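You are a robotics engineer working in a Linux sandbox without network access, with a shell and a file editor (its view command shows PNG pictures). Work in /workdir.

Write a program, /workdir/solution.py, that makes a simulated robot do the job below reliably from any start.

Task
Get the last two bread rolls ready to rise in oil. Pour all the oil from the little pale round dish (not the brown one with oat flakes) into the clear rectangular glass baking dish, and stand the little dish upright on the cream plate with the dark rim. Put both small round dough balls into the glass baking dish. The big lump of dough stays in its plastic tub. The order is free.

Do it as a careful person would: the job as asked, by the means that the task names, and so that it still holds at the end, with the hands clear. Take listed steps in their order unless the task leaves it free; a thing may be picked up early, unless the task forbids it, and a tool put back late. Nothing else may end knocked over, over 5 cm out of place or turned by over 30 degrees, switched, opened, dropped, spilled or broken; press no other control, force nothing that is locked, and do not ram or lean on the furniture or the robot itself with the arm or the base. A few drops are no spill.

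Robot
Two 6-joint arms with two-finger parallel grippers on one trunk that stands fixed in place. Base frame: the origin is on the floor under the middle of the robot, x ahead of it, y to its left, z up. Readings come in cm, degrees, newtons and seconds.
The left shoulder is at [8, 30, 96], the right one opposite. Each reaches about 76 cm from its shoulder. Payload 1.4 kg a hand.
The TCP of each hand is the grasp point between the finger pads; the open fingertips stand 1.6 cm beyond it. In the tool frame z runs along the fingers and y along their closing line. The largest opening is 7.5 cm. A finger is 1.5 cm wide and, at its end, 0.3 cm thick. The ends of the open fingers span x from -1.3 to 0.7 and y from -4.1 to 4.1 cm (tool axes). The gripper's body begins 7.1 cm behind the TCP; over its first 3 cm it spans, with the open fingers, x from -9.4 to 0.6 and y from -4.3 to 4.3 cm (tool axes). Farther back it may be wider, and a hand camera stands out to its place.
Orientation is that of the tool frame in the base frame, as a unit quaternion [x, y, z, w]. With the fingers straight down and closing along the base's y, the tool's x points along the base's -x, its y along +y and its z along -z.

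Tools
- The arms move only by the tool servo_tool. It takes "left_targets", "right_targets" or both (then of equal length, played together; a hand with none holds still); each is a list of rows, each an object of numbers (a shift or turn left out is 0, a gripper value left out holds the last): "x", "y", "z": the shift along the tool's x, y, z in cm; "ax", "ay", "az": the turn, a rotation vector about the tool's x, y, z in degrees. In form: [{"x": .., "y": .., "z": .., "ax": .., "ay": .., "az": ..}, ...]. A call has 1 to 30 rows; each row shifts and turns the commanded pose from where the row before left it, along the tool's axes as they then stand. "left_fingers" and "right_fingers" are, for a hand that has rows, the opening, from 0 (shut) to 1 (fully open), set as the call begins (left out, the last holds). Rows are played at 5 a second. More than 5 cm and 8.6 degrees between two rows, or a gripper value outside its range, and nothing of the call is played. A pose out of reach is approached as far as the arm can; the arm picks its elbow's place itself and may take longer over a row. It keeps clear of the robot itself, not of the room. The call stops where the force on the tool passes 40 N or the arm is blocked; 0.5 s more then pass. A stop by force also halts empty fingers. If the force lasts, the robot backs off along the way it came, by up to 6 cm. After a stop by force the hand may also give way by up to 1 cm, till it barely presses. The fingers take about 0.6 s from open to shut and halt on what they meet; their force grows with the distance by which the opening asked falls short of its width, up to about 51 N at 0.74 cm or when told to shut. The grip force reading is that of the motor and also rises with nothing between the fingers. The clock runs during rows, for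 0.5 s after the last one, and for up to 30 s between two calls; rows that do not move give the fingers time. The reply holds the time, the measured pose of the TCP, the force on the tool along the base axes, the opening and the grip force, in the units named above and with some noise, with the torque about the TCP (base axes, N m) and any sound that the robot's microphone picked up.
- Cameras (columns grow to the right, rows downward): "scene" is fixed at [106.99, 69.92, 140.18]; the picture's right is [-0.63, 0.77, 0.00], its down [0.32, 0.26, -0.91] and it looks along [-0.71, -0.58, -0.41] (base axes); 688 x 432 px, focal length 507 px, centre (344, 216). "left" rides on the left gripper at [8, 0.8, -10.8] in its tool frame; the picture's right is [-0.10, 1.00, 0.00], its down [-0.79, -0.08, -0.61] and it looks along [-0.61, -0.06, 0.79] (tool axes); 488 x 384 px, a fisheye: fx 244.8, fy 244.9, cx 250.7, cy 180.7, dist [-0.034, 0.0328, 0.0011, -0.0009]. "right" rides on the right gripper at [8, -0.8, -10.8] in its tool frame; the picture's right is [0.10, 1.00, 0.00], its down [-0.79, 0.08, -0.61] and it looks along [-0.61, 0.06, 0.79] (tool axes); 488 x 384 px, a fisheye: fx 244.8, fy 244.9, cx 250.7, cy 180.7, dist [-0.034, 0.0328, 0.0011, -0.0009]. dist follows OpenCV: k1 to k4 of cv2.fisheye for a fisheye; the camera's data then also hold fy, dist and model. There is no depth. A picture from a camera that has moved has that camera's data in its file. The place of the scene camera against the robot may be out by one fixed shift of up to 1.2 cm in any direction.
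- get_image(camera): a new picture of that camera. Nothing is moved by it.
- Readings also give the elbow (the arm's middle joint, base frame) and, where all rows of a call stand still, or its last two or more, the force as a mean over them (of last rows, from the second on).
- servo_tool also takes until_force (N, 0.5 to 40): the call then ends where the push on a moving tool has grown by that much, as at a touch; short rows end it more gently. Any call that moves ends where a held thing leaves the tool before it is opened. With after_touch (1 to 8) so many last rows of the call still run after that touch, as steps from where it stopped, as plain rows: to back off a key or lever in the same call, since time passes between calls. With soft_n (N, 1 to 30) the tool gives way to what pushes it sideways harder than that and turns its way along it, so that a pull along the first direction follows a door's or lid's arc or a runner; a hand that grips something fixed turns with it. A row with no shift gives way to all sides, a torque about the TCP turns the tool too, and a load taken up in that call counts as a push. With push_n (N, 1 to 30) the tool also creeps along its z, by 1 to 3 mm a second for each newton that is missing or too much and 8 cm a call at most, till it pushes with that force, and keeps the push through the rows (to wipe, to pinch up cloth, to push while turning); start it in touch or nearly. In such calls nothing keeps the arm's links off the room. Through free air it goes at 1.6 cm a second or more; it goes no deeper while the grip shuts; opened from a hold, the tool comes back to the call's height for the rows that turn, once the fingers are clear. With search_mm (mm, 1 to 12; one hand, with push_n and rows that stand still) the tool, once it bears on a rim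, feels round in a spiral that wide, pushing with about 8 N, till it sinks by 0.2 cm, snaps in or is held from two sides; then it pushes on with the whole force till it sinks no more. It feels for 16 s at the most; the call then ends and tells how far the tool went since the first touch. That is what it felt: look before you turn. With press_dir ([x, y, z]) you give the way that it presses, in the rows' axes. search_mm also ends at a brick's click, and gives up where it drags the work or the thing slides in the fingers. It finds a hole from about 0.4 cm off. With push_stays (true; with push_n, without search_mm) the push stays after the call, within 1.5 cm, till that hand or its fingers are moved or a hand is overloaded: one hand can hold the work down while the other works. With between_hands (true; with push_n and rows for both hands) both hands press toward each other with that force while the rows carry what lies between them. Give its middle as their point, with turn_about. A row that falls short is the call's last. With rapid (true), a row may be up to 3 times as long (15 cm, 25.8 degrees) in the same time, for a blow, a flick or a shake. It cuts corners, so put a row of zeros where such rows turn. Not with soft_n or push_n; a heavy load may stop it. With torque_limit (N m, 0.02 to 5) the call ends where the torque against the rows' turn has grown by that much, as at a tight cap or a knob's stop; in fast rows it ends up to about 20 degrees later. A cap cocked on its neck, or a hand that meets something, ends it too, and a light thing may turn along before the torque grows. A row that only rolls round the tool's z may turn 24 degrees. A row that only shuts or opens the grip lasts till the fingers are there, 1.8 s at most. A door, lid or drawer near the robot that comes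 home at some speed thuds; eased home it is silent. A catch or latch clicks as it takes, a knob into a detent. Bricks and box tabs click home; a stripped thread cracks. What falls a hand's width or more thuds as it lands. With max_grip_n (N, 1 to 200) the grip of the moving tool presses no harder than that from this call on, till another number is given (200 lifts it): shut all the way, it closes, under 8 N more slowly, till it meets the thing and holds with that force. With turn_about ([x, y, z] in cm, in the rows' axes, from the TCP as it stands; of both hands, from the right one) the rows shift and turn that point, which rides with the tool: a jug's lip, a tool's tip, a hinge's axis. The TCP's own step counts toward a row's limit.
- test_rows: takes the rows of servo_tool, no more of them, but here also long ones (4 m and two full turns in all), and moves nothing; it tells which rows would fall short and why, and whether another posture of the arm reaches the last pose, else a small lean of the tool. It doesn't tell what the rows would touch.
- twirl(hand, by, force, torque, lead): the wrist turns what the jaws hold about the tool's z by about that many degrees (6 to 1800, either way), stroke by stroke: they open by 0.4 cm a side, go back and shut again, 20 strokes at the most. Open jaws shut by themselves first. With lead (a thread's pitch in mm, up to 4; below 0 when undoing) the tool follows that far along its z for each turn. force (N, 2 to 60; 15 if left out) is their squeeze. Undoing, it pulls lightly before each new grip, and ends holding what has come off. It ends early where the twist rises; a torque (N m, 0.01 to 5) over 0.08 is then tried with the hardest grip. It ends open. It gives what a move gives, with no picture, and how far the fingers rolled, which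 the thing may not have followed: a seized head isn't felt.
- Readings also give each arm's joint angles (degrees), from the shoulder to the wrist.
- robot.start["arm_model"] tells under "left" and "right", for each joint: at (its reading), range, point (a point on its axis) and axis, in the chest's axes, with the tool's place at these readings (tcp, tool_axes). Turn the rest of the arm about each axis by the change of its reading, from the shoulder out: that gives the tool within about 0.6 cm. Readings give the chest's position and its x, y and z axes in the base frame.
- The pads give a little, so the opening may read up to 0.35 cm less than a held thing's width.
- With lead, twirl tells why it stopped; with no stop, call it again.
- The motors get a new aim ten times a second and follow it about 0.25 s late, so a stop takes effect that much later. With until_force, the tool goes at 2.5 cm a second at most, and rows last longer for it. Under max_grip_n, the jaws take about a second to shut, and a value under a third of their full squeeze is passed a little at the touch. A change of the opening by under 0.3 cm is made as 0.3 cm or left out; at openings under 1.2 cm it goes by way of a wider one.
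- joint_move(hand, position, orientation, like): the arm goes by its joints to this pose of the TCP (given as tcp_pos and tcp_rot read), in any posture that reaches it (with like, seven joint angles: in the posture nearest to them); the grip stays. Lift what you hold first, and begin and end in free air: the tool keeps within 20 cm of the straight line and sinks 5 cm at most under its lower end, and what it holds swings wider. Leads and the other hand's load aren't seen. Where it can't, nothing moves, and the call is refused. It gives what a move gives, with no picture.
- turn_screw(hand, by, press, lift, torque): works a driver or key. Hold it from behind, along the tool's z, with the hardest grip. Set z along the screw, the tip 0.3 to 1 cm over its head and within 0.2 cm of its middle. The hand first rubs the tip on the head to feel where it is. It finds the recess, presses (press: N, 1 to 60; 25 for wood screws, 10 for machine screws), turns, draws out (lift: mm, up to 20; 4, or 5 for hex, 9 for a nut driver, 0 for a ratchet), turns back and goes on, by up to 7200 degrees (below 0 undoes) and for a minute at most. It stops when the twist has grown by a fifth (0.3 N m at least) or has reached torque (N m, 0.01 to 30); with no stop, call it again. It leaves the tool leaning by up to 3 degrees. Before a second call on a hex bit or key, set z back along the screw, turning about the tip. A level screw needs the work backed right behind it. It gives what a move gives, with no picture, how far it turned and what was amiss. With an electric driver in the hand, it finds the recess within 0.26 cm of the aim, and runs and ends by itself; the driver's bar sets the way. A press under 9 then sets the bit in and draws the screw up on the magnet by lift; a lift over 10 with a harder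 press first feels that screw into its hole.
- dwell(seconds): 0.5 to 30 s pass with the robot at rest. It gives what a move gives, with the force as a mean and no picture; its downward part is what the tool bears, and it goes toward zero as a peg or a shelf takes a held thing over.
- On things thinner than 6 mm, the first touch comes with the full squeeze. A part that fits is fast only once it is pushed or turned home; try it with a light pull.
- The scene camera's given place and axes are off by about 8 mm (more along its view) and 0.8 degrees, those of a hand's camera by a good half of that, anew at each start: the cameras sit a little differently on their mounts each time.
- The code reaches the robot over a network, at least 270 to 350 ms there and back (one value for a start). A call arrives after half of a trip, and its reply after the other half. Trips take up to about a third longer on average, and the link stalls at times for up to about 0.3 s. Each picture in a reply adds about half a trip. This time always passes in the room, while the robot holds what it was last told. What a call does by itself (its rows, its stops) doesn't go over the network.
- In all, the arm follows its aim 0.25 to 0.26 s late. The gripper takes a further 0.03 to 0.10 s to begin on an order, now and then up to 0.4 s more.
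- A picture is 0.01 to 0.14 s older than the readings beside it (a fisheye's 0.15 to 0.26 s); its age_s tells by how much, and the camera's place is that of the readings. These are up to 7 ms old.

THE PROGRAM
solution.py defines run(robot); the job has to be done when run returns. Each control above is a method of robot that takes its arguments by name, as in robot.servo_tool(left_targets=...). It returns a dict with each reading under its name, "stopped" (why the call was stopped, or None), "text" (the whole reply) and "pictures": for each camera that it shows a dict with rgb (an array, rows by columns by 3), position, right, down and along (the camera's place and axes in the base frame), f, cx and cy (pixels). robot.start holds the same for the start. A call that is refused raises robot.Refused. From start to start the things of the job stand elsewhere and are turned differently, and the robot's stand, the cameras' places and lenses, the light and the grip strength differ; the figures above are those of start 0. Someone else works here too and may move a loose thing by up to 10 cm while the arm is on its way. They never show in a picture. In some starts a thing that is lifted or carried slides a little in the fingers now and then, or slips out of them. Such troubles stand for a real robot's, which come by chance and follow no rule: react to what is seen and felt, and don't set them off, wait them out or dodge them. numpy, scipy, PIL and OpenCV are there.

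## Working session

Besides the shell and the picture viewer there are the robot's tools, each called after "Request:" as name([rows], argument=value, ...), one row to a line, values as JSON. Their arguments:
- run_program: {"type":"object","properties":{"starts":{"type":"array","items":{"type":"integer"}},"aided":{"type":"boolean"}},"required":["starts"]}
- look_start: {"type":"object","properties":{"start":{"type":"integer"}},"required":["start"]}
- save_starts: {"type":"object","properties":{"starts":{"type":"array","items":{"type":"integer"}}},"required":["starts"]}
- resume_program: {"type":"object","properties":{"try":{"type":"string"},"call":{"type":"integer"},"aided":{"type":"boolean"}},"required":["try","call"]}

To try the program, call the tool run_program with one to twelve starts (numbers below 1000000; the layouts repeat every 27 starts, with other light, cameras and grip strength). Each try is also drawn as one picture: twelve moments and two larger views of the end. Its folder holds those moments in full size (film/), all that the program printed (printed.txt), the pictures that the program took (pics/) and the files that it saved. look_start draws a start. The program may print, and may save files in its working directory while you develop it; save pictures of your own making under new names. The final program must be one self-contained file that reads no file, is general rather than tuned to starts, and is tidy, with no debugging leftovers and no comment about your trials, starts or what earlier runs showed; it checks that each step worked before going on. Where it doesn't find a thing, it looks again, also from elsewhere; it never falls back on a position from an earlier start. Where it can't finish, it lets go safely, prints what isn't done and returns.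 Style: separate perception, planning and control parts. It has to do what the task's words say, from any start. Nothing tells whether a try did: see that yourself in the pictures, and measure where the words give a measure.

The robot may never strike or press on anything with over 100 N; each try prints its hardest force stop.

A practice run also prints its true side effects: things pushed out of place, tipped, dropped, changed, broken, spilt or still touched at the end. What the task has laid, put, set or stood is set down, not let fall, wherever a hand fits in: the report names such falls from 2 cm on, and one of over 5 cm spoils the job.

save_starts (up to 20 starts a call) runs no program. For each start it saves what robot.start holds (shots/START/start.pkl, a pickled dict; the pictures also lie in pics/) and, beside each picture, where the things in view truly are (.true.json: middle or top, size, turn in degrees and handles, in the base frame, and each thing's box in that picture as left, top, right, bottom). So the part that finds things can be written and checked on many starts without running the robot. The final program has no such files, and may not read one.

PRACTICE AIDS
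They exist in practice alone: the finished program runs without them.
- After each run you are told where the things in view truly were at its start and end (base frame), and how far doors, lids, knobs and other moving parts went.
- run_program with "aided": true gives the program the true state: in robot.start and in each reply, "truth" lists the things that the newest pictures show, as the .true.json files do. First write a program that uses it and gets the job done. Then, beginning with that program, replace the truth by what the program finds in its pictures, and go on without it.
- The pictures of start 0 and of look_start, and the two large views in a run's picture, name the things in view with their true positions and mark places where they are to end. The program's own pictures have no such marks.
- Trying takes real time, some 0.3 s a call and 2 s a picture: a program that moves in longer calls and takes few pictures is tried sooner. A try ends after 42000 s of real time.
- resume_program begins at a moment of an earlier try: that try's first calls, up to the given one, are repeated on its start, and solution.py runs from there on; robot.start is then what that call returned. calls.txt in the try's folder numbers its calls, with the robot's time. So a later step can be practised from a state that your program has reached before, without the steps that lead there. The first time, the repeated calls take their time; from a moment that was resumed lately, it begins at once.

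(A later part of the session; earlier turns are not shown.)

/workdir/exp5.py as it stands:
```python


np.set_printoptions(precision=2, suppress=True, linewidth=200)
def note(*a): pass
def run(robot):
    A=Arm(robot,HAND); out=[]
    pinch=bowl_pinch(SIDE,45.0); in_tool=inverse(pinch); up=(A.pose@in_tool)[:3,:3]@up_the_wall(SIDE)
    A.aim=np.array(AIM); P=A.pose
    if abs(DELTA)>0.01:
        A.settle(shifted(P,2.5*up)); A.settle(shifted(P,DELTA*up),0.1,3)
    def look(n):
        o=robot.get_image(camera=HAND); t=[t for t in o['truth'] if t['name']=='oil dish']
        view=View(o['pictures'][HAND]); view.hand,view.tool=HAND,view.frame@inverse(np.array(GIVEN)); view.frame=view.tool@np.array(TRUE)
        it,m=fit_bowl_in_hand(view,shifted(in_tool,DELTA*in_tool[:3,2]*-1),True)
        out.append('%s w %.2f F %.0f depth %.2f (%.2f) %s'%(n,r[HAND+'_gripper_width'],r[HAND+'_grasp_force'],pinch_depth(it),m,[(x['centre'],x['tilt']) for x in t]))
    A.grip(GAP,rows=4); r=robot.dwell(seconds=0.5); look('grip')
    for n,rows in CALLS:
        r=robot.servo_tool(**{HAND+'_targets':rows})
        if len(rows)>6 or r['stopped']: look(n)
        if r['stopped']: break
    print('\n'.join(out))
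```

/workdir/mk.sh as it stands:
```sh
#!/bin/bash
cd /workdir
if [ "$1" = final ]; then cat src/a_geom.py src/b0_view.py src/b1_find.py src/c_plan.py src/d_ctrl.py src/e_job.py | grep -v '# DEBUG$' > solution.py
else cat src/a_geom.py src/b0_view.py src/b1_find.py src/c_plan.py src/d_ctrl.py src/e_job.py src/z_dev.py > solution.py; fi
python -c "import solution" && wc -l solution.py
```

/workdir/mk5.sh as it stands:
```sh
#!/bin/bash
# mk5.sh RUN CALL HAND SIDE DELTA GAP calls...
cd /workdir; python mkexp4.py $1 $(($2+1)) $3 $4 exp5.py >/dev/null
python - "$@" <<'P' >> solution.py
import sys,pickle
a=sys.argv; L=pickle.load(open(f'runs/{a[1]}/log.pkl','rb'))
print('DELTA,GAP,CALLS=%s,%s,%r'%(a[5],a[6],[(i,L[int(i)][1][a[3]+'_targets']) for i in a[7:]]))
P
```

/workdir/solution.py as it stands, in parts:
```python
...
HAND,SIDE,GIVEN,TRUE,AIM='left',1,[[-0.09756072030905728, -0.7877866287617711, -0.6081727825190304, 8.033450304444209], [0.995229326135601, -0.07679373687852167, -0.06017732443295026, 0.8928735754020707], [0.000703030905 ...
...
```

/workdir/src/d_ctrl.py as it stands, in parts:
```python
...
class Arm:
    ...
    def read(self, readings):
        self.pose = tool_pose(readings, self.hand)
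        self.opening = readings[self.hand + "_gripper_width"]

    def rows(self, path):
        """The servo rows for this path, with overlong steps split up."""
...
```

View /workdir/runs/032_start250313/film.png

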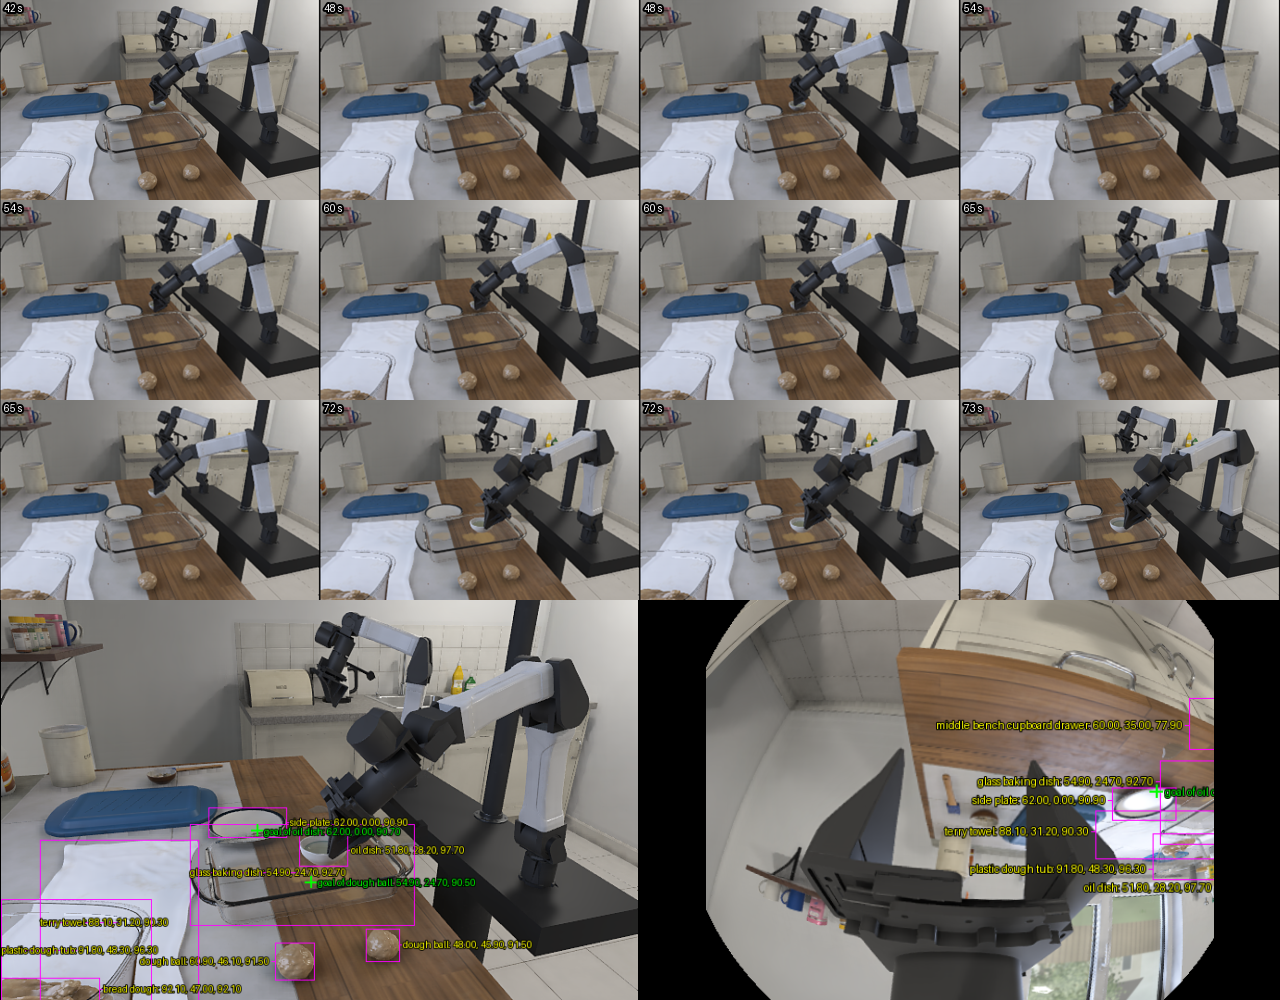

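```bash
cd /workdir; ls runs/032_start250313 runs/032_start250313/pics; cat runs/032_start250313/calls.txt | tail -16; cat mkexp4.py; ls runs | tr '\n' ' '; cat bench2.py
```

```text
runs/032_start250313:
calls.txt
film
film.png
pics
printed.txt
solution.py

runs/032_start250313/pics:
038_left.json
038_left.png
043_left.json
043_left.png
047_left.json
047_left.png
19 42.4 s get_image
20 44.8 s servo_tool
21 46.6 s servo_tool
22 48.4 s servo_tool
23 50.7 s servo_tool
24 52.4 s servo_tool
25 53.7 s servo_tool
26 55.6 s servo_tool
27 57.0 s dwell
28 57.4 s get_image
29 59.8 s servo_tool
30 61.5 s servo_tool
31 64.8 s servo_tool
32 65.2 s get_image
33 71.8 s servo_tool
34 72.2 s get_image
import sys,pickle,re,subprocess,numpy as np
subprocess.run('./mk.sh >/dev/null',shell=True)
import solution as S
run,call,hand,side=sys.argv[1],int(sys.argv[2]),sys.argv[3],int(sys.argv[4])
L=pickle.load(open(f'runs/{run}/log.pkl','rb'))
class R: start=L[0][2]
g,t=S.Eyes(R).mounts[hand]
aim=S.tool_pose(L[0][2],hand)
for n,k,o in L[1:call+1]:
    for r in k.get(hand+'_targets') or []: aim=aim@S.pose([r['x'],r['y'],r['z']],S.rot([r['ax'],r['ay'],r['az']]))
print(aim[:3,3],L[call-1][2][hand+'_tcp_pos'])
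src=''.join(open('src/'+f).read() for f in('a_geom.py','b0_view.py','b1_find.py','c_plan.py','d_ctrl.py'))
open('solution.py','w').write(src+f'HAND,SIDE,GIVEN,TRUE,AIM={hand!r},{side},{g.tolist()},{t.tolist()},{aim.tolist()}\n'+open(sys.argv[5]).read())
003_start17 004_start4 005_start4 006_start4 007_start0 007_start10 007_start14 007_start17 007_start19 007_start2 007_start22 007_start3 008_start3 009_start3 010_start3 011_start22 012_start0 012_start22 013_start0 013_start17 013_start22 013_start3 014_start11 014_start17 014_start22 014_start3 014_start5 014_start8 015_start25 015_start31 015_start37 015_start44 015_start45 015_start5 016_start44 017_start44 018_start54 018_start55 018_start56 018_start60 018_start61 018_start63 018_start66 018_start68 018_start70 018_start73 018_start74 018_start77 019_start61 019_start63 019_start77 020_start25 020_start31 020_start61 020_start63 020_start70 020_start77 021_start56 022_start68 023_start11 023_start17 023_start22 023_start25 023_start31 023_start5 023_start61 023_start63 023_start70 023_start77 024_start22 024_start25 024_start31 024_start61 024_start63 024_start77 025_start25 026_start11 026_start22 026_start25 026_start31 026_start61 026_start63 026_start70 026_start77 027_start159004 027_start250313 027_start31999 027_start366781 027_start447212 027_start512001 027_start688880 027_start7342 027_start73422 027_start820555 027_start904117 027_start999001 028_start250313 029_start250313 030_start250313 031_start250313 032_start250313 # bench2.py RUN CALL MODE : replays one logged move in a changed way
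import sys,pickle,numpy as np
L=pickle.load(open(f'runs/{sys.argv[1]}/log.pkl','rb')); k=L[int(sys.argv[2])][1]
h='left' if 'left_targets' in k else 'right'; rows=k[h+'_targets']; mode=sys.argv[3]
sc=lambda r,f:{a:b*f for a,b in r.items()}
if mode=='same': calls=[rows]
if mode=='slow': rr=[sc(r,1/3) for r in rows for _ in range(3)]; calls=[rr[i:i+27] for i in range(0,len(rr),27)]
if mode=='fast': calls=[[{a:rows[i][a]+rows[min(i+1,len(rows)-1)][a] for a in rows[0]} for i in range(0,len(rows),2)]]
if mode=='steps': calls=[rows[i:i+2] for i in range(0,len(rows),2)]
if mode=='still': calls=[[sc(rows[0],0)]*27]*2+[rows]
open('solution.py','w').write(f'''CALLS={calls!r}
def run(robot):
    h={h!r}
    for rows in CALLS:
        r=robot.servo_tool(**{{h+'_targets':rows}})
        print('t %.1f'%r['time_s'],r[h+'_tcp_pos'],r[h+'_gripper_width'],r[h+'_grasp_force'],(r['stopped'] or '')[:20])
        if r['stopped']: break
''')
```

```bash
cd /workdir; python - <<'E'
s=open('exp5.py').read()
s=s.replace("""        r=robot.servo_tool(**{HAND+'_targets':rows})
        if len(rows)>6 or r['stopped']: look(n)
        if r['stopped']: break
""","""        tr=[]
        for i in range(0,len(rows),STEP):
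            r=robot.servo_tool(**{HAND+'_targets':rows[i:i+STEP]})
            tr.append('y%.1f z%.1f w%.2f'%(*r[HAND+'_tcp_pos'][1:],r[HAND+'_gripper_width']))
            if r['stopped']: break
        out.append(' | '.join(tr))
        if len(rows)>6 or r['stopped']: look(n)
        if r['stopped']: break
""").replace("def note","STEP=2\ndef note")
open('exp5.py','w').write(s)
E
./mk5.sh 027_start250313 20 left 1 -1.15 0.0 24 25 27 30
```

```text
(no output)
```

Request:
resume_program(try="027_start250313", call=20, aided=true)

```text
start 250313: the program ran to its end; ended at 91 s after 34 calls; force stops 0; side effects: oil dish is still touched; picture: runs/033_start250313/film.png
truly, at the start (base frame, cm): oil dish middle [45.2, -2.5, 91.5], turned 5.0 degrees; glass baking dish middle [54.9, 24.7, 92.7], turned 2.0 degrees; side plate middle [62.0, 0.0, 90.9], turned -90.0 degrees; dough ball middle [60.9, 46.1, 91.5]; glass dish top [54.9, 24.7, 90.5], turned 2.0 degrees; dough ball middle [48.0, 45.9, 91.5]; right bench cupboard drawer middle [60.0, -25.0, 77.9], slid to 0.0 (shut 0.0, open 47.5)
truly, at the end (base frame, cm): oil dish middle [51.3, 28.2, 98.7], turned 29.0 degrees; glass baking dish middle [54.9, 24.7, 92.7], turned 2.0 degrees; side plate middle [62.0, 0.0, 90.9], turned -90.0 degrees; dough ball middle [60.9, 46.1, 91.5]; glass dish top [54.9, 24.7, 90.5], turned 2.0 degrees; dough ball middle [48.0, 45.9, 91.5]; middle bench cupboard drawer middle [60.0, 35.0, 77.9], slid to 0.0 (shut 0.0, open 47.5); terry towel middle [88.1, 31.2, 90.3], its own corners [[77.1, 63.8, 90.7], [73.5, 4.0, 90.5], [100.4, -0.3, 90.6], [104.1, 59.4, 90.3]], 100% lying open; plastic dough tub middle [91.8, 48.3, 96.3], turned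 163.0 degrees; bread dough middle [92.1, 47.0, 92.1]
truly, parts that move: right bench cupboard drawer slides from 0 (shut) to 475 (open) mm: 0 at the start, 0 to 0 on the way, 0 at the end; middle bench cupboard drawer slides from 0 (shut) to 475 (open) mm: 0 at the start, 0 to 0 on the way, 0 at the end
grip w 0.99 F 52 depth 2.09 (0.50) [([45.2, -2.5, 91.6], 3)]
y0.9 z92.6 w0.98 | y1.0 z92.9 w0.94 | y1.1 z92.9 w0.94
y1.3 z93.1 w0.94 | y1.3 z93.6 w0.94
y1.2 z94.0 w0.94 | y1.1 z95.4 w0.94 | y1.1 z97.0 w0.94 | y1.1 z98.6 w0.94 | y1.0 z99.7 w0.94 | y0.9 z100.2 w0.94
27 w 0.94 F 52 depth 2.03 (0.60) [([44.9, -2.4, 98.9], 7)]
y1.2 z100.7 w0.94 | y2.4 z100.6 w0.94 | y4.3 z100.6 w0.94 | y7.1 z100.5 w0.93 | y10.2 z100.5 w0.93 | y13.8 z100.3 w0.93 | y17.4 z100.2 w0.93 | y21.0 z100.0 w0.93 | y24.5 z99.9 w0.93 | y27.3 z99.9 w0.93 | y29.5 z100.0 w0.93 | y31.2 z99.9 w0.93 | y31.9 z100.0 w0.93 | y32.0 z100.0 w0.93
30 w 0.93 F 52 depth 2.10 (0.65) [([51.3, 28.2, 98.7], 9)]
```

```bash
cd /workdir; cat op2.py; python op2.py 027 2>&1 | cut -c1-400 | head -60
```

```text
import sys,glob,pickle,numpy as np
for d in sorted(glob.glob(f'runs/{sys.argv[1]}*')):
    try: L=pickle.load(open(d+'/log.pkl','rb'))
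    except FileNotFoundError: continue
    on=None; s=''; last=None
    for i,(n,k,o) in enumerate(L):
        if n=='servo_tool':
            for h in('left','right'):
                if k.get(h+'_fingers',1)<0.13: on=h; last=None; s+=' | %s F%.0f'%(h[0],o[h+'_grasp_force']); t0=o['time_s']
                elif k.get(h+'_fingers') is not None and on==h: on=None
        if on and n in('servo_tool','dwell'):
            w=o[on+'_gripper_width']
            if last is None or abs(w-last)>0.025: s+=' %s@%d+%.0fs:%.2f/%.0f'%(k['tag'].split('.')[-2 if k['tag'].endswith(('travel','settle')) else -1][:5] if last is not None else '',i,o['time_s']-t0,w,o[on+'_grasp_force']); last=w
    print(d[5:],s)
027_start159004  | l F52 @23+0s:0.30/52
027_start250313  | l F52 @22+0s:0.34/52 pour@30+14s:0.00/37 | l F52 @54+0s:0.40/52 pour@62+13s:0.00/38
027_start31999  | r F57 @21+0s:0.27/57 pick_@23+2s:0.23/57
027_start366781  | r F55 @24+0s:0.35/55
027_start447212  | l F55 @23+0s:0.34/55
027_start512001  | l F51 @21+0s:0.38/51
027_start688880 
027_start7342  | l F54 @25+0s:0.42/54
027_start73422  | l F52 @23+0s:0.29/52 pour@34+25s:0.26/52
027_start820555  | l F54 @25+0s:0.36/54 pick_@30+8s:0.29/54 pour@33+13s:0.23/54 stand@46+46s:0.17/54
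027_start904117  | l F58 @25+0s:0.29/58 pour@33+16s:0.18/58
027_start999001  | l F53 @24+0s:0.35/53 pick_@26+2s:0.32/53
```

```bash
cd /workdir; for r in 013 014 015 018 019 020 023 024 025 026; do echo "== $r $(grep -hE '^(PINCH_LEANS|BOWL_RADIUS|PINCH_|BOWL_FORCE|BOWL_GAP)' $(ls -d runs/${r}_* | head -1)/solution.py | tr '\n' ';' | cut -c1-330)"; python op2.py $r 2>&1 | cut -c1-260; done
```

```text
== 013 BOWL_RADIUS, BOWL_HEIGHT, BOWL_WALL, BOWL_SLOPE = 4.2, 3.0, 0.3, 15.0;PINCH_LEAN, PINCH_DEPTH, PINCH_OPENING = 45.0, 1.4, 2.6;
013_start0  | l F51 @20+0s:0.74/51 pour@31+28s:0.70/51
013_start17  | r F60 @22+0s:0.77/60 pour@36+28s:0.74/60
013_start22  | l F58 @23+0s:0.77/58 pour@39+41s:0.24/58
013_start3 
== 014 BOWL_RADIUS, BOWL_HEIGHT, BOWL_WALL, BOWL_SLOPE = 4.2, 3.0, 0.3, 15.0;PINCH_LEAN, PINCH_DEPTH, PINCH_OPENING = 45.0, 1.4, 2.6;
014_start11  | l F55 @22+0s:0.34/55 | l F55 @62+0s:0.66/55 stand@88+56s:0.63/55 touch@97+69s:0.40/55
014_start17  | r F60 @23+0s:0.84/60
014_start22  | l F58 @24+0s:0.88/58 pour@33+18s:0.84/58
014_start3  | l F58 @27+0s:0.34/58
014_start5  | l F57 @23+0s:0.65/57 pour@34+25s:0.62/56 pour@38+41s:0.25/57
014_start8  | l F54 @22+0s:0.70/54 touch@34+20s:0.67/54 | l F54 @61+0s:0.42/54
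== 015 BOWL_RADIUS, BOWL_HEIGHT, BOWL_WALL, BOWL_SLOPE = 4.2, 3.0, 0.3, 13.0;PINCH_LEANS, PINCH_DEPTH, PINCH_OPENING = (45.0, 52.0), 1.6, 2.6;
015_start25  | l F55 @23+0s:0.88/55 stand@41+43s:0.66/54 touch@53+59s:0.63/54 touch@57+65s:0.42/54
015_start31  | r F57 @24+0s:0.84/57 pick_@29+8s:0.78/57 pour@41+30s:0.75/57 pour@45+45s:0.60/57
015_start37  | r F51 @23+0s:0.88/51
015_start44  | r F61 @24+0s:0.91/61 pick_@29+8s:0.88/60
015_start45  | r F60 @24+0s:0.92/60 pour@32+14s:0.89/60
015_start5  | l F57 @24+0s:0.90/57
== 018 BOWL_RADIUS, BOWL_HEIGHT, BOWL_WALL, BOWL_SLOPE = 4.2, 3.0, 0.3, 13.0;PINCH_LEANS, PINCH_DEPTH, PINCH_OPENING = (45.0, 52.0), 1.6, 2.6;
018_start54  | l F51 @25+0s:0.90/51 pour@36+23s:0.86/51
018_start55  | l F53 @26+0s:0.91/53 pick_@28+2s:0.88/53
018_start56  | l F57 @22+0s:0.83/57
018_start60  | l F59 @25+0s:0.87/59 pick_@27+2s:0.84/59
018_start61  | r F55 @21+0s:0.65/55 pour@29+13s:0.00/38 | r F55 @52+0s:0.65/55 pour@60+14s:0.61/55 pour@67+39s:0.17/55
018_start63  | l F52 @22+0s:0.91/52 pick_@25+4s:0.21/51 pick_@27+8s:0.00/36 | l F52 @51+0s:0.91/52 pick_@56+8s:0.39/52
018_start66  | r F58 @24+0s:1.05/58 pick_@27+4s:1.00/60 pour@36+24s:0.97/59
018_start68  | l F57 @23+0s:0.87/57
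018_start70  | l F51 @26+0s:0.90/51 pick_@28+3s:0.83/51 pour@37+26s:0.80/51 pour@38+32s:0.67/51 touch@51+58s:0.64/51
018_start73  | r F55 @23+0s:0.87/55 pour@37+26s:0.84/55
018_start74  | l F58 @27+0s:1.05/58 pour@35+17s:1.02/58 pour@36+19s:0.99/58
018_start77  | l F52 @23+0s:0.86/52 pick_@28+8s:0.82/52 pour@31+13s:0.00/36 | l F52 @58+0s:0.97/52 pick_@64+9s:0.94/52
== 019 BOWL_RADIUS, BOWL_HEIGHT, BOWL_WALL, BOWL_SLOPE = 4.2, 3.0, 0.3, 13.0;PINCH_LEANS, PINCH_DEPTH, PINCH_OPENING = (45.0, 52.0), 1.6, 2.6;PINCH_FORCE, DOUGH_FORCE, DOUGH_NARROWEST = 200.0, 1.0, 3.0;PINCH_FORCE=15.0;
019_start61  | r F36 @22+0s:0.78/36 pour@30+15s:0.68/30 pour@33+23s:0.65/29
019_start63  | l F17 @24+0s:1.07/17 pick_@27+4s:1.04/16 pour@36+31s:1.01/15
019_start77  | l F15 @23+0s:0.94/15 pour@31+16s:0.74/35 pour@34+21s:0.70/35 stand@44+50s:0.23/10
== 020 BOWL_RADIUS, BOWL_HEIGHT, BOWL_WALL, BOWL_SLOPE = 4.2, 3.0, 0.3, 13.0;PINCH_LEANS, PINCH_DEPTH, PINCH_OPENING = (45.0, 52.0), 1.6, 2.6;PINCH_FORCE, DOUGH_FORCE, DOUGH_NARROWEST = 200.0, 1.0, 3.0;PINCH_FORCE=7.0;PINCH_DEPTH=2.0;
020_start25  | l F20 @23+0s:1.08/20 pick_@25+3s:1.01/6 pour@39+40s:0.00/42
020_start31  | r F4 @22+0s:1.11/4 pick_@24+3s:1.02/22 pick_@27+8s:1.62/9 pour@30+16s:0.00/32
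020_start61  | r F6 @21+0s:0.99/6 pick_@23+3s:0.95/5 pour@36+38s:0.00/42 | l F6 @62+0s:1.16/6 pick_@65+4s:1.12/4 pick_@67+8s:1.05/23
020_start63  | l F6 @43+0s:1.17/6 pick_@45+3s:0.99/17 pour@51+17s:0.96/7 pour@57+29s:0.91/5
020_start70  | l F20 @27+0s:1.06/20 pour@38+26s:1.02/20
020_start77  | l F20 @23+0s:1.05/20 pour@34+21s:1.01/16 pour@37+23s:1.05/6 stand@50+56s:0.94/3
== 023 BOWL_RADIUS, BOWL_HEIGHT, BOWL_WALL, BOWL_SLOPE = 4.2, 3.0, 0.3, 13.0;PINCH_LEANS, PINCH_DEPTH, PINCH_OPENING = (45.0, 52.0), 1.6, 2.6;PINCH_FORCE, DOUGH_FORCE, DOUGH_NARROWEST = 200.0, 1.0, 3.0;PINCH_FORCE=200.0;PINCH_DEPTH=2.15;
023_start11  | l F55 @23+0s:1.02/55 pour@35+27s:0.99/55
023_start17  | r F60 @22+0s:0.94/60 pour@30+15s:0.91/60
023_start22  | l F58 @22+0s:1.05/58 pick_@27+8s:1.01/58 stand@43+50s:0.98/58
023_start25  | l F54 @24+0s:1.05/54 pick_@26+2s:0.98/54 pour@33+15s:0.94/54 pour@36+24s:0.84/54 pour@37+30s:0.32/54 | r F54 @75+0s:0.98/54
023_start31  | r F58 @23+0s:1.02/58 pour@31+15s:0.99/57 stand@49+54s:0.96/57
023_start5  | l F57 @24+0s:1.05/57
023_start61  | r F56 @21+0s:0.95/56 pick_@24+4s:0.92/55 pour@29+15s:0.88/54
023_start63  | l F53 @23+0s:1.09/53 pick_@25+2s:1.04/52 pour@31+17s:0.94/52
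023_start70  | l F51 @26+0s:1.02/51
023_start77  | l F52 @23+0s:1.05/52 pour@31+16s:1.01/52 stand@41+45s:0.97/52
== 024 BOWL_RADIUS, BOWL_HEIGHT, BOWL_WALL, BOWL_SLOPE = 4.2, 3.0, 0.3, 14.0;PINCH_LEANS, PINCH_DEPTH, PINCH_OPENING = (45.0, 52.0), 2.15, 2.6;PINCH_GAP, DOUGH_FORCE, DOUGH_NARROWEST = 0.6, 1.0, 3.0;PINCH_GAP=0.6;
024_start22  | l F32 @23+0s:1.01/32 pick_@25+2s:0.98/32 pour@34+24s:0.94/30 pour@38+39s:0.88/26 stand@41+45s:0.84/23 stand@43+48s:0.80/22
024_start25  | l F32 @23+0s:1.08/32 pick_@25+3s:1.01/32 pour@36+30s:0.98/31 pour@39+39s:1.01/31 stand@42+44s:0.98/31 touch@48+53s:1.01/31 touch@49+54s:0.98/31
024_start31  | r F35 @23+0s:1.05/35 pick_@28+7s:0.99/33 stand@44+47s:0.96/29
024_start61  | r F32 @21+0s:1.02/32 pour@29+15s:0.95/28 pour@36+34s:0.88/26 pour@39+44s:0.65/0 | r F42 @89+0s:1.16/42 pick_@91+3s:1.09/32 pick_@94+9s:1.05/30
024_start63  | l F22 @26+0s:1.09/22 pick_@28+2s:0.99/36 pour@34+16s:0.86/28 pour@40+28s:0.73/22 pour@44+44s:0.65/16
024_start77  | l F28 @24+0s:1.01/28 pick_@27+4s:0.97/26 pour@36+30s:0.94/23 pour@39+40s:0.86/19
== 025 BOWL_RADIUS, BOWL_HEIGHT, BOWL_WALL, BOWL_SLOPE = 4.2, 3.0, 0.3, 14.0;PINCH_LEANS, PINCH_DEPTH, PINCH_OPENING = (45.0, 52.0), 2.15, 2.6;
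== 026 BOWL_RADIUS, BOWL_HEIGHT, BOWL_WALL, BOWL_SLOPE = 4.2, 3.0, 0.3, 14.0;PINCH_LEANS, PINCH_DEPTH, PINCH_OPENING = (45.0, 52.0), 2.15, 2.6;PINCH_DEPTH=0.75;
026_start11  | l F55 @25+0s:0.23/55
026_start22  | l F58 @25+0s:0.17/58
026_start25  | l F54 @25+0s:0.38/54
026_start31  | r F57 @23+0s:0.33/57 pick_@28+8s:0.30/58 pour@38+32s:0.27/57 stand@44+47s:0.24/57
026_start61  | r F55 @22+0s:0.17/55
026_start63  | l F52 @24+0s:0.31/52 pour@39+34s:0.21/51
026_start70  | l F51 @26+0s:0.38/51 pour@38+31s:0.35/51
026_start77  | l F52 @23+0s:0.31/52 pour@35+30s:0.27/52 wait@36+34s:0.23/52
```

```bash
cd /workdir; grep -nE "MISHAP|detect oil dish hand|pour \[|left t=" runs/027_start250313/dbg.txt | cut -c1-230 | sed -n 1,48p; cat runs/028_start250313/printed.txt runs/029_start250313/printed.txt runs/030_start250313/printed.txt | cut -c1-150
```

```text
1:  left t=2.3 aim [ 28.  46. 112.] lag [-0.15  0.07 -0.33] [ 0.1  0.8 -0. ] open 7.50 F [-0.9, -0.5, -2.3] 
15:detect oil dish hand [('0.87*', [45.4, -2.9, 0.0]), ('0.87', [45.4, -2.9, 0.0]), ('0.44', [54.1, -2.1, 0.0]), ('0.40', [63.5, -15.1, 0.0])] [ 0.62 -2.4 ] [45.25 -2.23 93.75]
26:  left t=36.9 aim [47.14  2.27 99.36] lag [0.01 0.03 0.68] [-0.3 -0.6 -0.1] open 2.62 F [1.2, 0.3, 1.8] 
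28:detect oil dish hand [('0.87*', [45.2, -2.5, 0.0]), ('0.87', [45.2, -2.5, 0.0]), ('0.87', [45.2, -2.5, 0.0])] [-0.83 -0.03] [45.29 -2.52 93.07]
35:  left t=41.9 aim [46.69  2.03 95.83] lag [-0.01  0.04  0.65] [-0.2 -0.3 -0.3] open 2.62 F [-0.8, -0.6, 2.9] 
38:  left t=44.8 aim [46.53  1.36 92.8 ] lag [0.07 0.04 0.6 ] [-0.2 -0.4 -0.3] open 2.62 F [2.9, -1.9, 0.8] 
41:  left t=47.3 aim [46.53  1.36 92.8 ] lag [0.05 0.01 0.56] [-0.4 -0.5 -0.2] open 0.34 F [1.0, -0.3, 2.4] 
45:  left t=50.0 aim [46.55  1.39 94.84] lag [-0.45  0.35 -1.22] [ 0.9  1.5 -0. ] open 0.34 F [-0.7, 1.4, -2.9] 
46:  left t=51.7 aim [47.05  1.05 96.62] lag [-0.4   0.51 -1.54] [1.8 2.1 0.1] open 0.34 F [4.4, -3.5, -1.7] 
50:  left t=55.8 aim [ 47.     0.89 103.24] lag [-0.18  0.37 -1.8 ] [1.9 1.7 0.2] open 0.34 F [-0.9, 0.8, -3.4] 
57:pour [ 54.33  24.63   3.67 -36.33 -65.  ] 8.989321861500603
58:  left t=60.9 aim [ 51.59  32.47 101.7 ] lag [ -3.17 -22.05   0.58] [ -0.5  -1.  -19.8] open 0.00 F [0.7, -0.1, 0.9] stopped in row 11 (left hand): the held thing left the tool; the commanded pose is now the measured one
59:MISHAP stopped in row 11 (left hand): the held thing left the tool; the commanded pose is now the measured one
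64:MISHAP the oil dish is not in the fingers
65:  left t=68.3 aim [ 28.  46. 112.] lag [ 0.09 -0.08 -0.2 ] [-0.3 -0.4 -0.1] open 0.00 F [-0.2, -1.1, -1.8] 
77:  left t=88.6 aim [ 40.01  11.03 109.  ] lag [-0.05  0.2   0.17] [-0.  -0.4  0.1] open 7.50 F [-4.9, 4.2, -4.5] 
79:detect oil dish hand [('0.87*', [47.2, 7.1, 0.0]), ('0.87', [47.1, 7.1, 0.0]), ('0.87', [47.2, 7.2, 0.0]), ('0.42c', [43.8, 17.0, 0.0])] [-0.85 -0.3 ] [47.4   7.2  93.22]
89:  left t=98.9 aim [44.01  2.68 99.36] lag [ 0.06 -0.06  0.12] [-0.2  0.4  0.2] open 2.62 F [2.6, -1.1, 1.9] 
91:detect oil dish hand [('0.82*', [47.5, 7.3, 0.0]), ('0.82', [47.4, 7.2, 0.0]), ('0.82', [47.5, 7.2, 0.0])] [-0.87  0.5 ] [47.57  7.2  93.19]
98:  left t=103.8 aim [44.61  3.41 96.48] lag [-0.07 -0.14 -0.01] [-0.1  0.1  0.2] open 2.62 F [1.3, -2.0, 0.4] 
101:  left t=106.7 aim [45.28  4.15 93.51] lag [ 0.   -0.09  0.7 ] [-0.4 -0.6  0.3] open 2.62 F [0.1, -0.5, 2.3] 
102:  left t=108.3 aim [45.2   4.11 92.8 ] lag [-0.   -0.11  0.66] [-0.6 -0.8  0.1] open 2.62 F [-1.3, 0.7, 2.1] 
105:  left t=110.9 aim [45.2   4.11 92.8 ] lag [-0.06 -0.05  0.54] [-0.3 -0.6  0.3] open 0.40 F [-1.8, 1.3, 2.3] 
109:  left t=113.5 aim [45.26  4.05 94.92] lag [-0.47  0.22 -1.16] [ 1.   1.6 -0.2] open 0.38 F [-0.2, 0.1, -2.6] 
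110:  left t=115.2 aim [45.67  3.78 96.62] lag [-0.5   0.17 -1.49] [ 1.3  2.4 -0.3] open 0.38 F [4.2, -3.7, -1.2] 
114:  left t=119.0 aim [ 45.89   3.88 102.86] lag [-0.19  0.09 -1.12] [ 0.1  2.  -0.1] open 0.38 F [-0.4, 1.7, -3.7] 
121:pour [ 50.22  24.73 -16.79  23.21  65.  ] 9.357599793407061
122:  left t=123.8 aim [ 45.61  17.89 101.58] lag [ 0.08 -4.15 -0.03] [ 0.6  0.3 -3.1] open 0.00 F [0.3, -0.8, -1.1] stopped in row 9 (left hand): the held thing left the tool; the commanded pose is now the measured one
123:MISHAP stopped in row 9 (left hand): the held thing left the tool; the commanded pose is now the measured one
128:MISHAP the oil dish is not in the fingers
129:  left t=130.9 aim [ 28.  46. 112.] lag [ 0.09 -0.06 -0.09] [-0.   0.3  0. ] open 0.00 F [-0.4, -2.4, -3.1] 
142:detect oil dish hand [('0.46', [55.5, -5.6, 0.0]), ('0.36', [52.3, -3.7, 0.0]), ('0.34', [60.6, -5.3, 0.0]), ('0.33', [23.7, -0.4, 0.0])]
144:  left t=150.9 aim [ 37.38  39.41 109.  ] lag [-0.11 -0.08  0.15] [ 0.2 -0.3 -0.5] open 7.50 F [-4.8, -1.5, -3.9] 
146:detect oil dish hand [('0.46c', [43.4, 29.1, 0.0]), ('0.46c', [43.5, 29.0, 0.0]), ('0.33', [59.1, 40.6, 0.0]), ('0.29', [48.7, 40.2, 0.0])]
147:  left t=155.4 aim [ 39.46  18.84 109.  ] lag [-0.24  0.25  0.1 ] [-0.2 -0.1  0.3] open 7.50 F [-7.2, 2.9, -6.6] 
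149:detect oil dish hand [('0.43', [54.8, 8.7, 0.0]), ('0.43', [54.6, 8.5, 0.0]), ('0.39', [52.8, 7.1, 0.0]), ('0.36', [54.0, 29.9, 0.0])]
150:  left t=160.6 aim [ 28.  46. 112.] lag [-0.11 -0.07 -0.11] [-0.1  0.4  0.1] open 7.50 F [-0.8, -0.3, -1.2] 
153:detect oil dish hand [('0.50*', [56.6, -6.6, 0.0]), ('0.49', [56.6, -6.7, 0.0]), ('0.37', [55.1, -4.8, 0.0]), ('0.33', [62.5, -14.0, 0.0])] [-2.91 -6.19] [57.33 -5.02 96.8 ]
163:  left t=185.5 aim [57.25 -1.21 99.36] lag [-0.02  0.05  0.34] [-0.1 -0.3  0. ] open 2.58 F [2.4, -1.1, 1.6] 
165:detect oil dish hand [('0.36', [55.6, -0.6, 0.0]), ('0.35', [55.5, -0.7, 0.0]), ('0.26c', [57.2, -9.8, 0.0])]
166:detect oil dish hand [('0.40c', [72.5, -10.5, 0.0]), ('0.38', [54.6, 0.0, 0.0]), ('0.36c', [70.1, -16.0, 0.0]), ('0.35', [55.7, -0.7, 0.0])]
167:detect oil dish hand [('0.25c', [56.8, -9.4, 0.0]), ('0.16', [57.1, -5.2, 0.0])]
168:MISHAP the oil dish is not where it was
169:  left t=193.9 aim [ 28.  46. 112.] lag [ 0.07  0.06 -0.18] [-0.1  0.4 -0.1] open 2.58 F [-0.3, -1.5, -2.9] 
182:detect oil dish hand [('0.49*', [55.2, -5.6, 0.0]), ('0.39', [63.3, -6.3, 0.0]), ('0.37', [52.9, -1.9, 0.0]), ('0.29', [24.0, -0.1, 0.0])] [-4.28 -5.49] [56.25 -4.18 95.51]
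192:  left t=226.3 aim [50.61 -8.5  99.36] lag [-0.11  0.1   0.7 ] [-0.4 -0.   0.2] open 2.58 F [2.0, -1.3, 2.1] 
194:detect oil dish hand [('0.39', [57.2, -2.5, 0.0]), ('0.39', [57.1, -2.4, 0.0]), ('0.26', [58.8, -11.7, 0.0])]
195:detect oil dish hand [('0.40c', [72.9, -11.0, 0.0]), ('0.39', [57.1, -2.4, 0.0]), ('0.39', [57.2, -2.5, 0.0]), ('0.37c', [70.6, -16.0, 0.0])]
t 63.2 [47.8, 6.97, 102.44] 0.0 37.4 stopped in row 24 (l
t 60.7 [48.45, 10.39, 102.32] 0.0 37.4 stopped in row 11 (l
t 63.4 [46.82, 1.19, 101.54] 0.34 52.0  [([45.5, -2.5, 99.5], 2, 5.0)]
t 70.3 [46.81, 1.17, 101.61] 0.34 51.7  [([45.5, -2.5, 99.5], 2, 5.0)]
t 72.4 [46.91, 1.89, 101.99] 0.34 52.3  [([45.5, -2.0, 100.0], 2, 6.0)]
t 74.4 [47.21, 3.54, 101.93] 0.34 52.6  [([45.9, -0.4, 99.9], 2, 7.0)]
t 76.3 [47.28, 4.75, 101.81] 0.34 51.7  [([46.0, 0.8, 99.7], 2, 8.0)]
t 78.2 [47.38, 6.0, 101.72] 0.34 51.8  [([46.2, 2.0, 99.7], 2, 10.0)]
t 80.7 [47.59, 7.32, 102.13] 0.0 38.0 stopped in row 2 (le [([47.7, 8.8, 91.5], 0, -1.0)]
```

```bash
cd /workdir; for d in runs/023_*; do echo "$d $(grep -E 'bowl in hand' $d/dbg.txt | sed -n 3,7p | cut -c13- | tr -s ' ' | tr '\n' ' ')"; grep -oE "watch_bowl.*oil d [^|]*" $d/dbg.txt | sed -n 1,5p | grep -oE "tilt [0-9]+" | tr '\n' ' '; echo; done; cat mkoil.sh; grep -n "MISHAP" runs/023_*/dbg.txt | cut -c1-200
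```

```text
runs/023_start11  0.61 [ 0.09 -0.04 -0.02 -0.59 0.58]  0.62 [ 0.1 -0.08 0.03 -1.03 0.81]  0.65 [ 0.17 -0.01 -0.17 1.05 0.2 ]  0.68 [ 0.17 0. -0.17 1.66 -0.97]  0.66 [ 0.19 0.02 -0.08 1.88 -1.18] 
tilt 1 tilt 1 tilt 1 tilt 1 tilt 113 
runs/023_start17  0.63 [ 0.24 -0.14 -0.24 -0.98 -1. ]  0.68 [ 0.28 -0.13 -0.21 -1.6 -0.78]  0.57 [ 0.23 -0.11 0.18 -4.18 1.02]  0.63 [ 0.12 0. -0.36 2.33 -1.24]  0.71 [ 0.12 -0. -0.26 1.84 -0.55] 
tilt 2 tilt 2 tilt 3 tilt 1 tilt 113 
runs/023_start22  0.58 [-0.02 -0.03 -0.09 -0.37 -1.62]  0.50 [ 0.01 -0.06 -0.13 -0.84 -0.17]  0.64 [ 0.02 -0.03 -0.14 -0.77 -0.89]  0.65 [-0.06 -0.1 0.42 1.79 3.45]  0.70 [-0.05 -0.02 0.09 0.39 0.24] 
tilt 2 tilt 1 tilt 3 tilt 1 tilt 4 
runs/023_start25  0.54 [ 0.04 -0.17 -0. -2.46 -1.51]  0.62 [ 0.47 -0.08 0.24 -7.16 -3.27]  0.61 [-0.03 -0.01 0.06 -0.75 -0.4 ]  0.64 [-0.05 -0.02 0.09 0.27 -2.29]  0.66 [ 0.09 -0.11 0.8 7.53 -8.24] 
tilt 2 tilt 8 tilt 2 tilt 1 tilt 105 
runs/023_start31  0.67 [ 0.17 -0.17 0.22 -1.44 0.53]  0.72 [ 0.17 -0.16 0.15 -0.9 -0.55]  0.62 [ 0.12 -0.16 0.24 -2.16 -0.89]  0.78 [ 0.28 -0.08 0.44 -3.52 0.09]  0.70 [ 0.01 -0.01 0.01 -0.08 0.25] 
tilt 2 tilt 1 tilt 2 tilt 3 tilt 2 
runs/023_start5  0.68 [ 0.22 0.04 0.2 1.99 -0.42]  0.75 [0.27 0.06 0.06 0.91 0.22]  0.78 [0.26 0.05 0.15 1.98 0.05]  0.80 [0.22 0.05 0.22 2.04 0.29]  0.81 [ 0.26 0.04 0.14 1.25 -0.56] 
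tilt 2 tilt 1 tilt 111 
runs/023_start61  0.67 [ 0.28 -0.09 -0.08 -0.05 -0.31]  0.76 [ 0.52 -0.03 0.07 -3.28 -1.53]  0.73 [ 0.11 -0.01 -0.12 -0.29 -1.21]  0.55 [ 0.27 0. -0.13 -1.57 -5.64]  0.70 [-0.02 -0.02 -0.02 -0.59 -0.81] 
tilt 1 tilt 5 tilt 3 tilt 5 tilt 2 
runs/023_start63  0.59 [ 0.41 0.04 -0.1 3.59 -2.18]  0.57 [0.21 0.01 0.27 4.81 2.02]  0.65 [-0.08 -0.04 0.13 -0.18 -0.04]  0.62 [-0.12 -0.05 -0.14 -4.45 -7.18]  0.68 [-0.02 -0.02 0.11 0.36 0.54] 
tilt 4 tilt 5 tilt 3 tilt 4 
runs/023_start70  0.66 [ 0.1 -0.01 -0.15 -1. -1.02]  0.68 [ 0.1 -0.02 -0.09 -0.7 -0.69]  0.75 [ 0.11 -0. -0.16 -1.18 -0.4 ]  0.81 [ 0.11 -0.03 -0.15 -1.39 0.15]  0.76 [ 0.12 -0.03 -0.13 -1.57 -0.9 ] 
tilt 1 tilt 4 tilt 1 tilt 3 tilt 111 
runs/023_start77  0.63 [-0.15 0.18 -0.04 -0.33 0.15]  0.58 [-0.13 0.18 -0.11 -0.92 1.29]  0.66 [-0.11 0.17 -0.08 -0.54 1.69]  0.66 [ 0.02 0.11 0.06 2.38 -1.05]  0.69 [ 0.01 0.09 0.08 2.08 -2.03] 
tilt 1 tilt 2 tilt 1 tilt 3 tilt 112 
#!/bin/bash
# dev build, oil only, with overrides
cd /workdir; ./mk.sh >/dev/null; printf '%s\n' "$@" "Job.do_balls = lambda self: None" >> solution.py; python -c "import solution"
runs/023_start25/dbg.txt:89:MISHAP the left hand cannot reach the plate
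```

```bash
cd /workdir; ./mkoil.sh "PINCH_DEPTH=2.25" "BOWL_SLOPE=14.0" "WIDEST_PINCH=1.4"; tail -5 solution.py
```

```text
        _pk.dump(robot.log, open('log.pkl', 'wb')); open('dbg.txt', 'w').write('\n'.join(_notes) + '\n')
PINCH_DEPTH=2.25
BOWL_SLOPE=14.0
WIDEST_PINCH=1.4
Job.do_balls = lambda self: None
```

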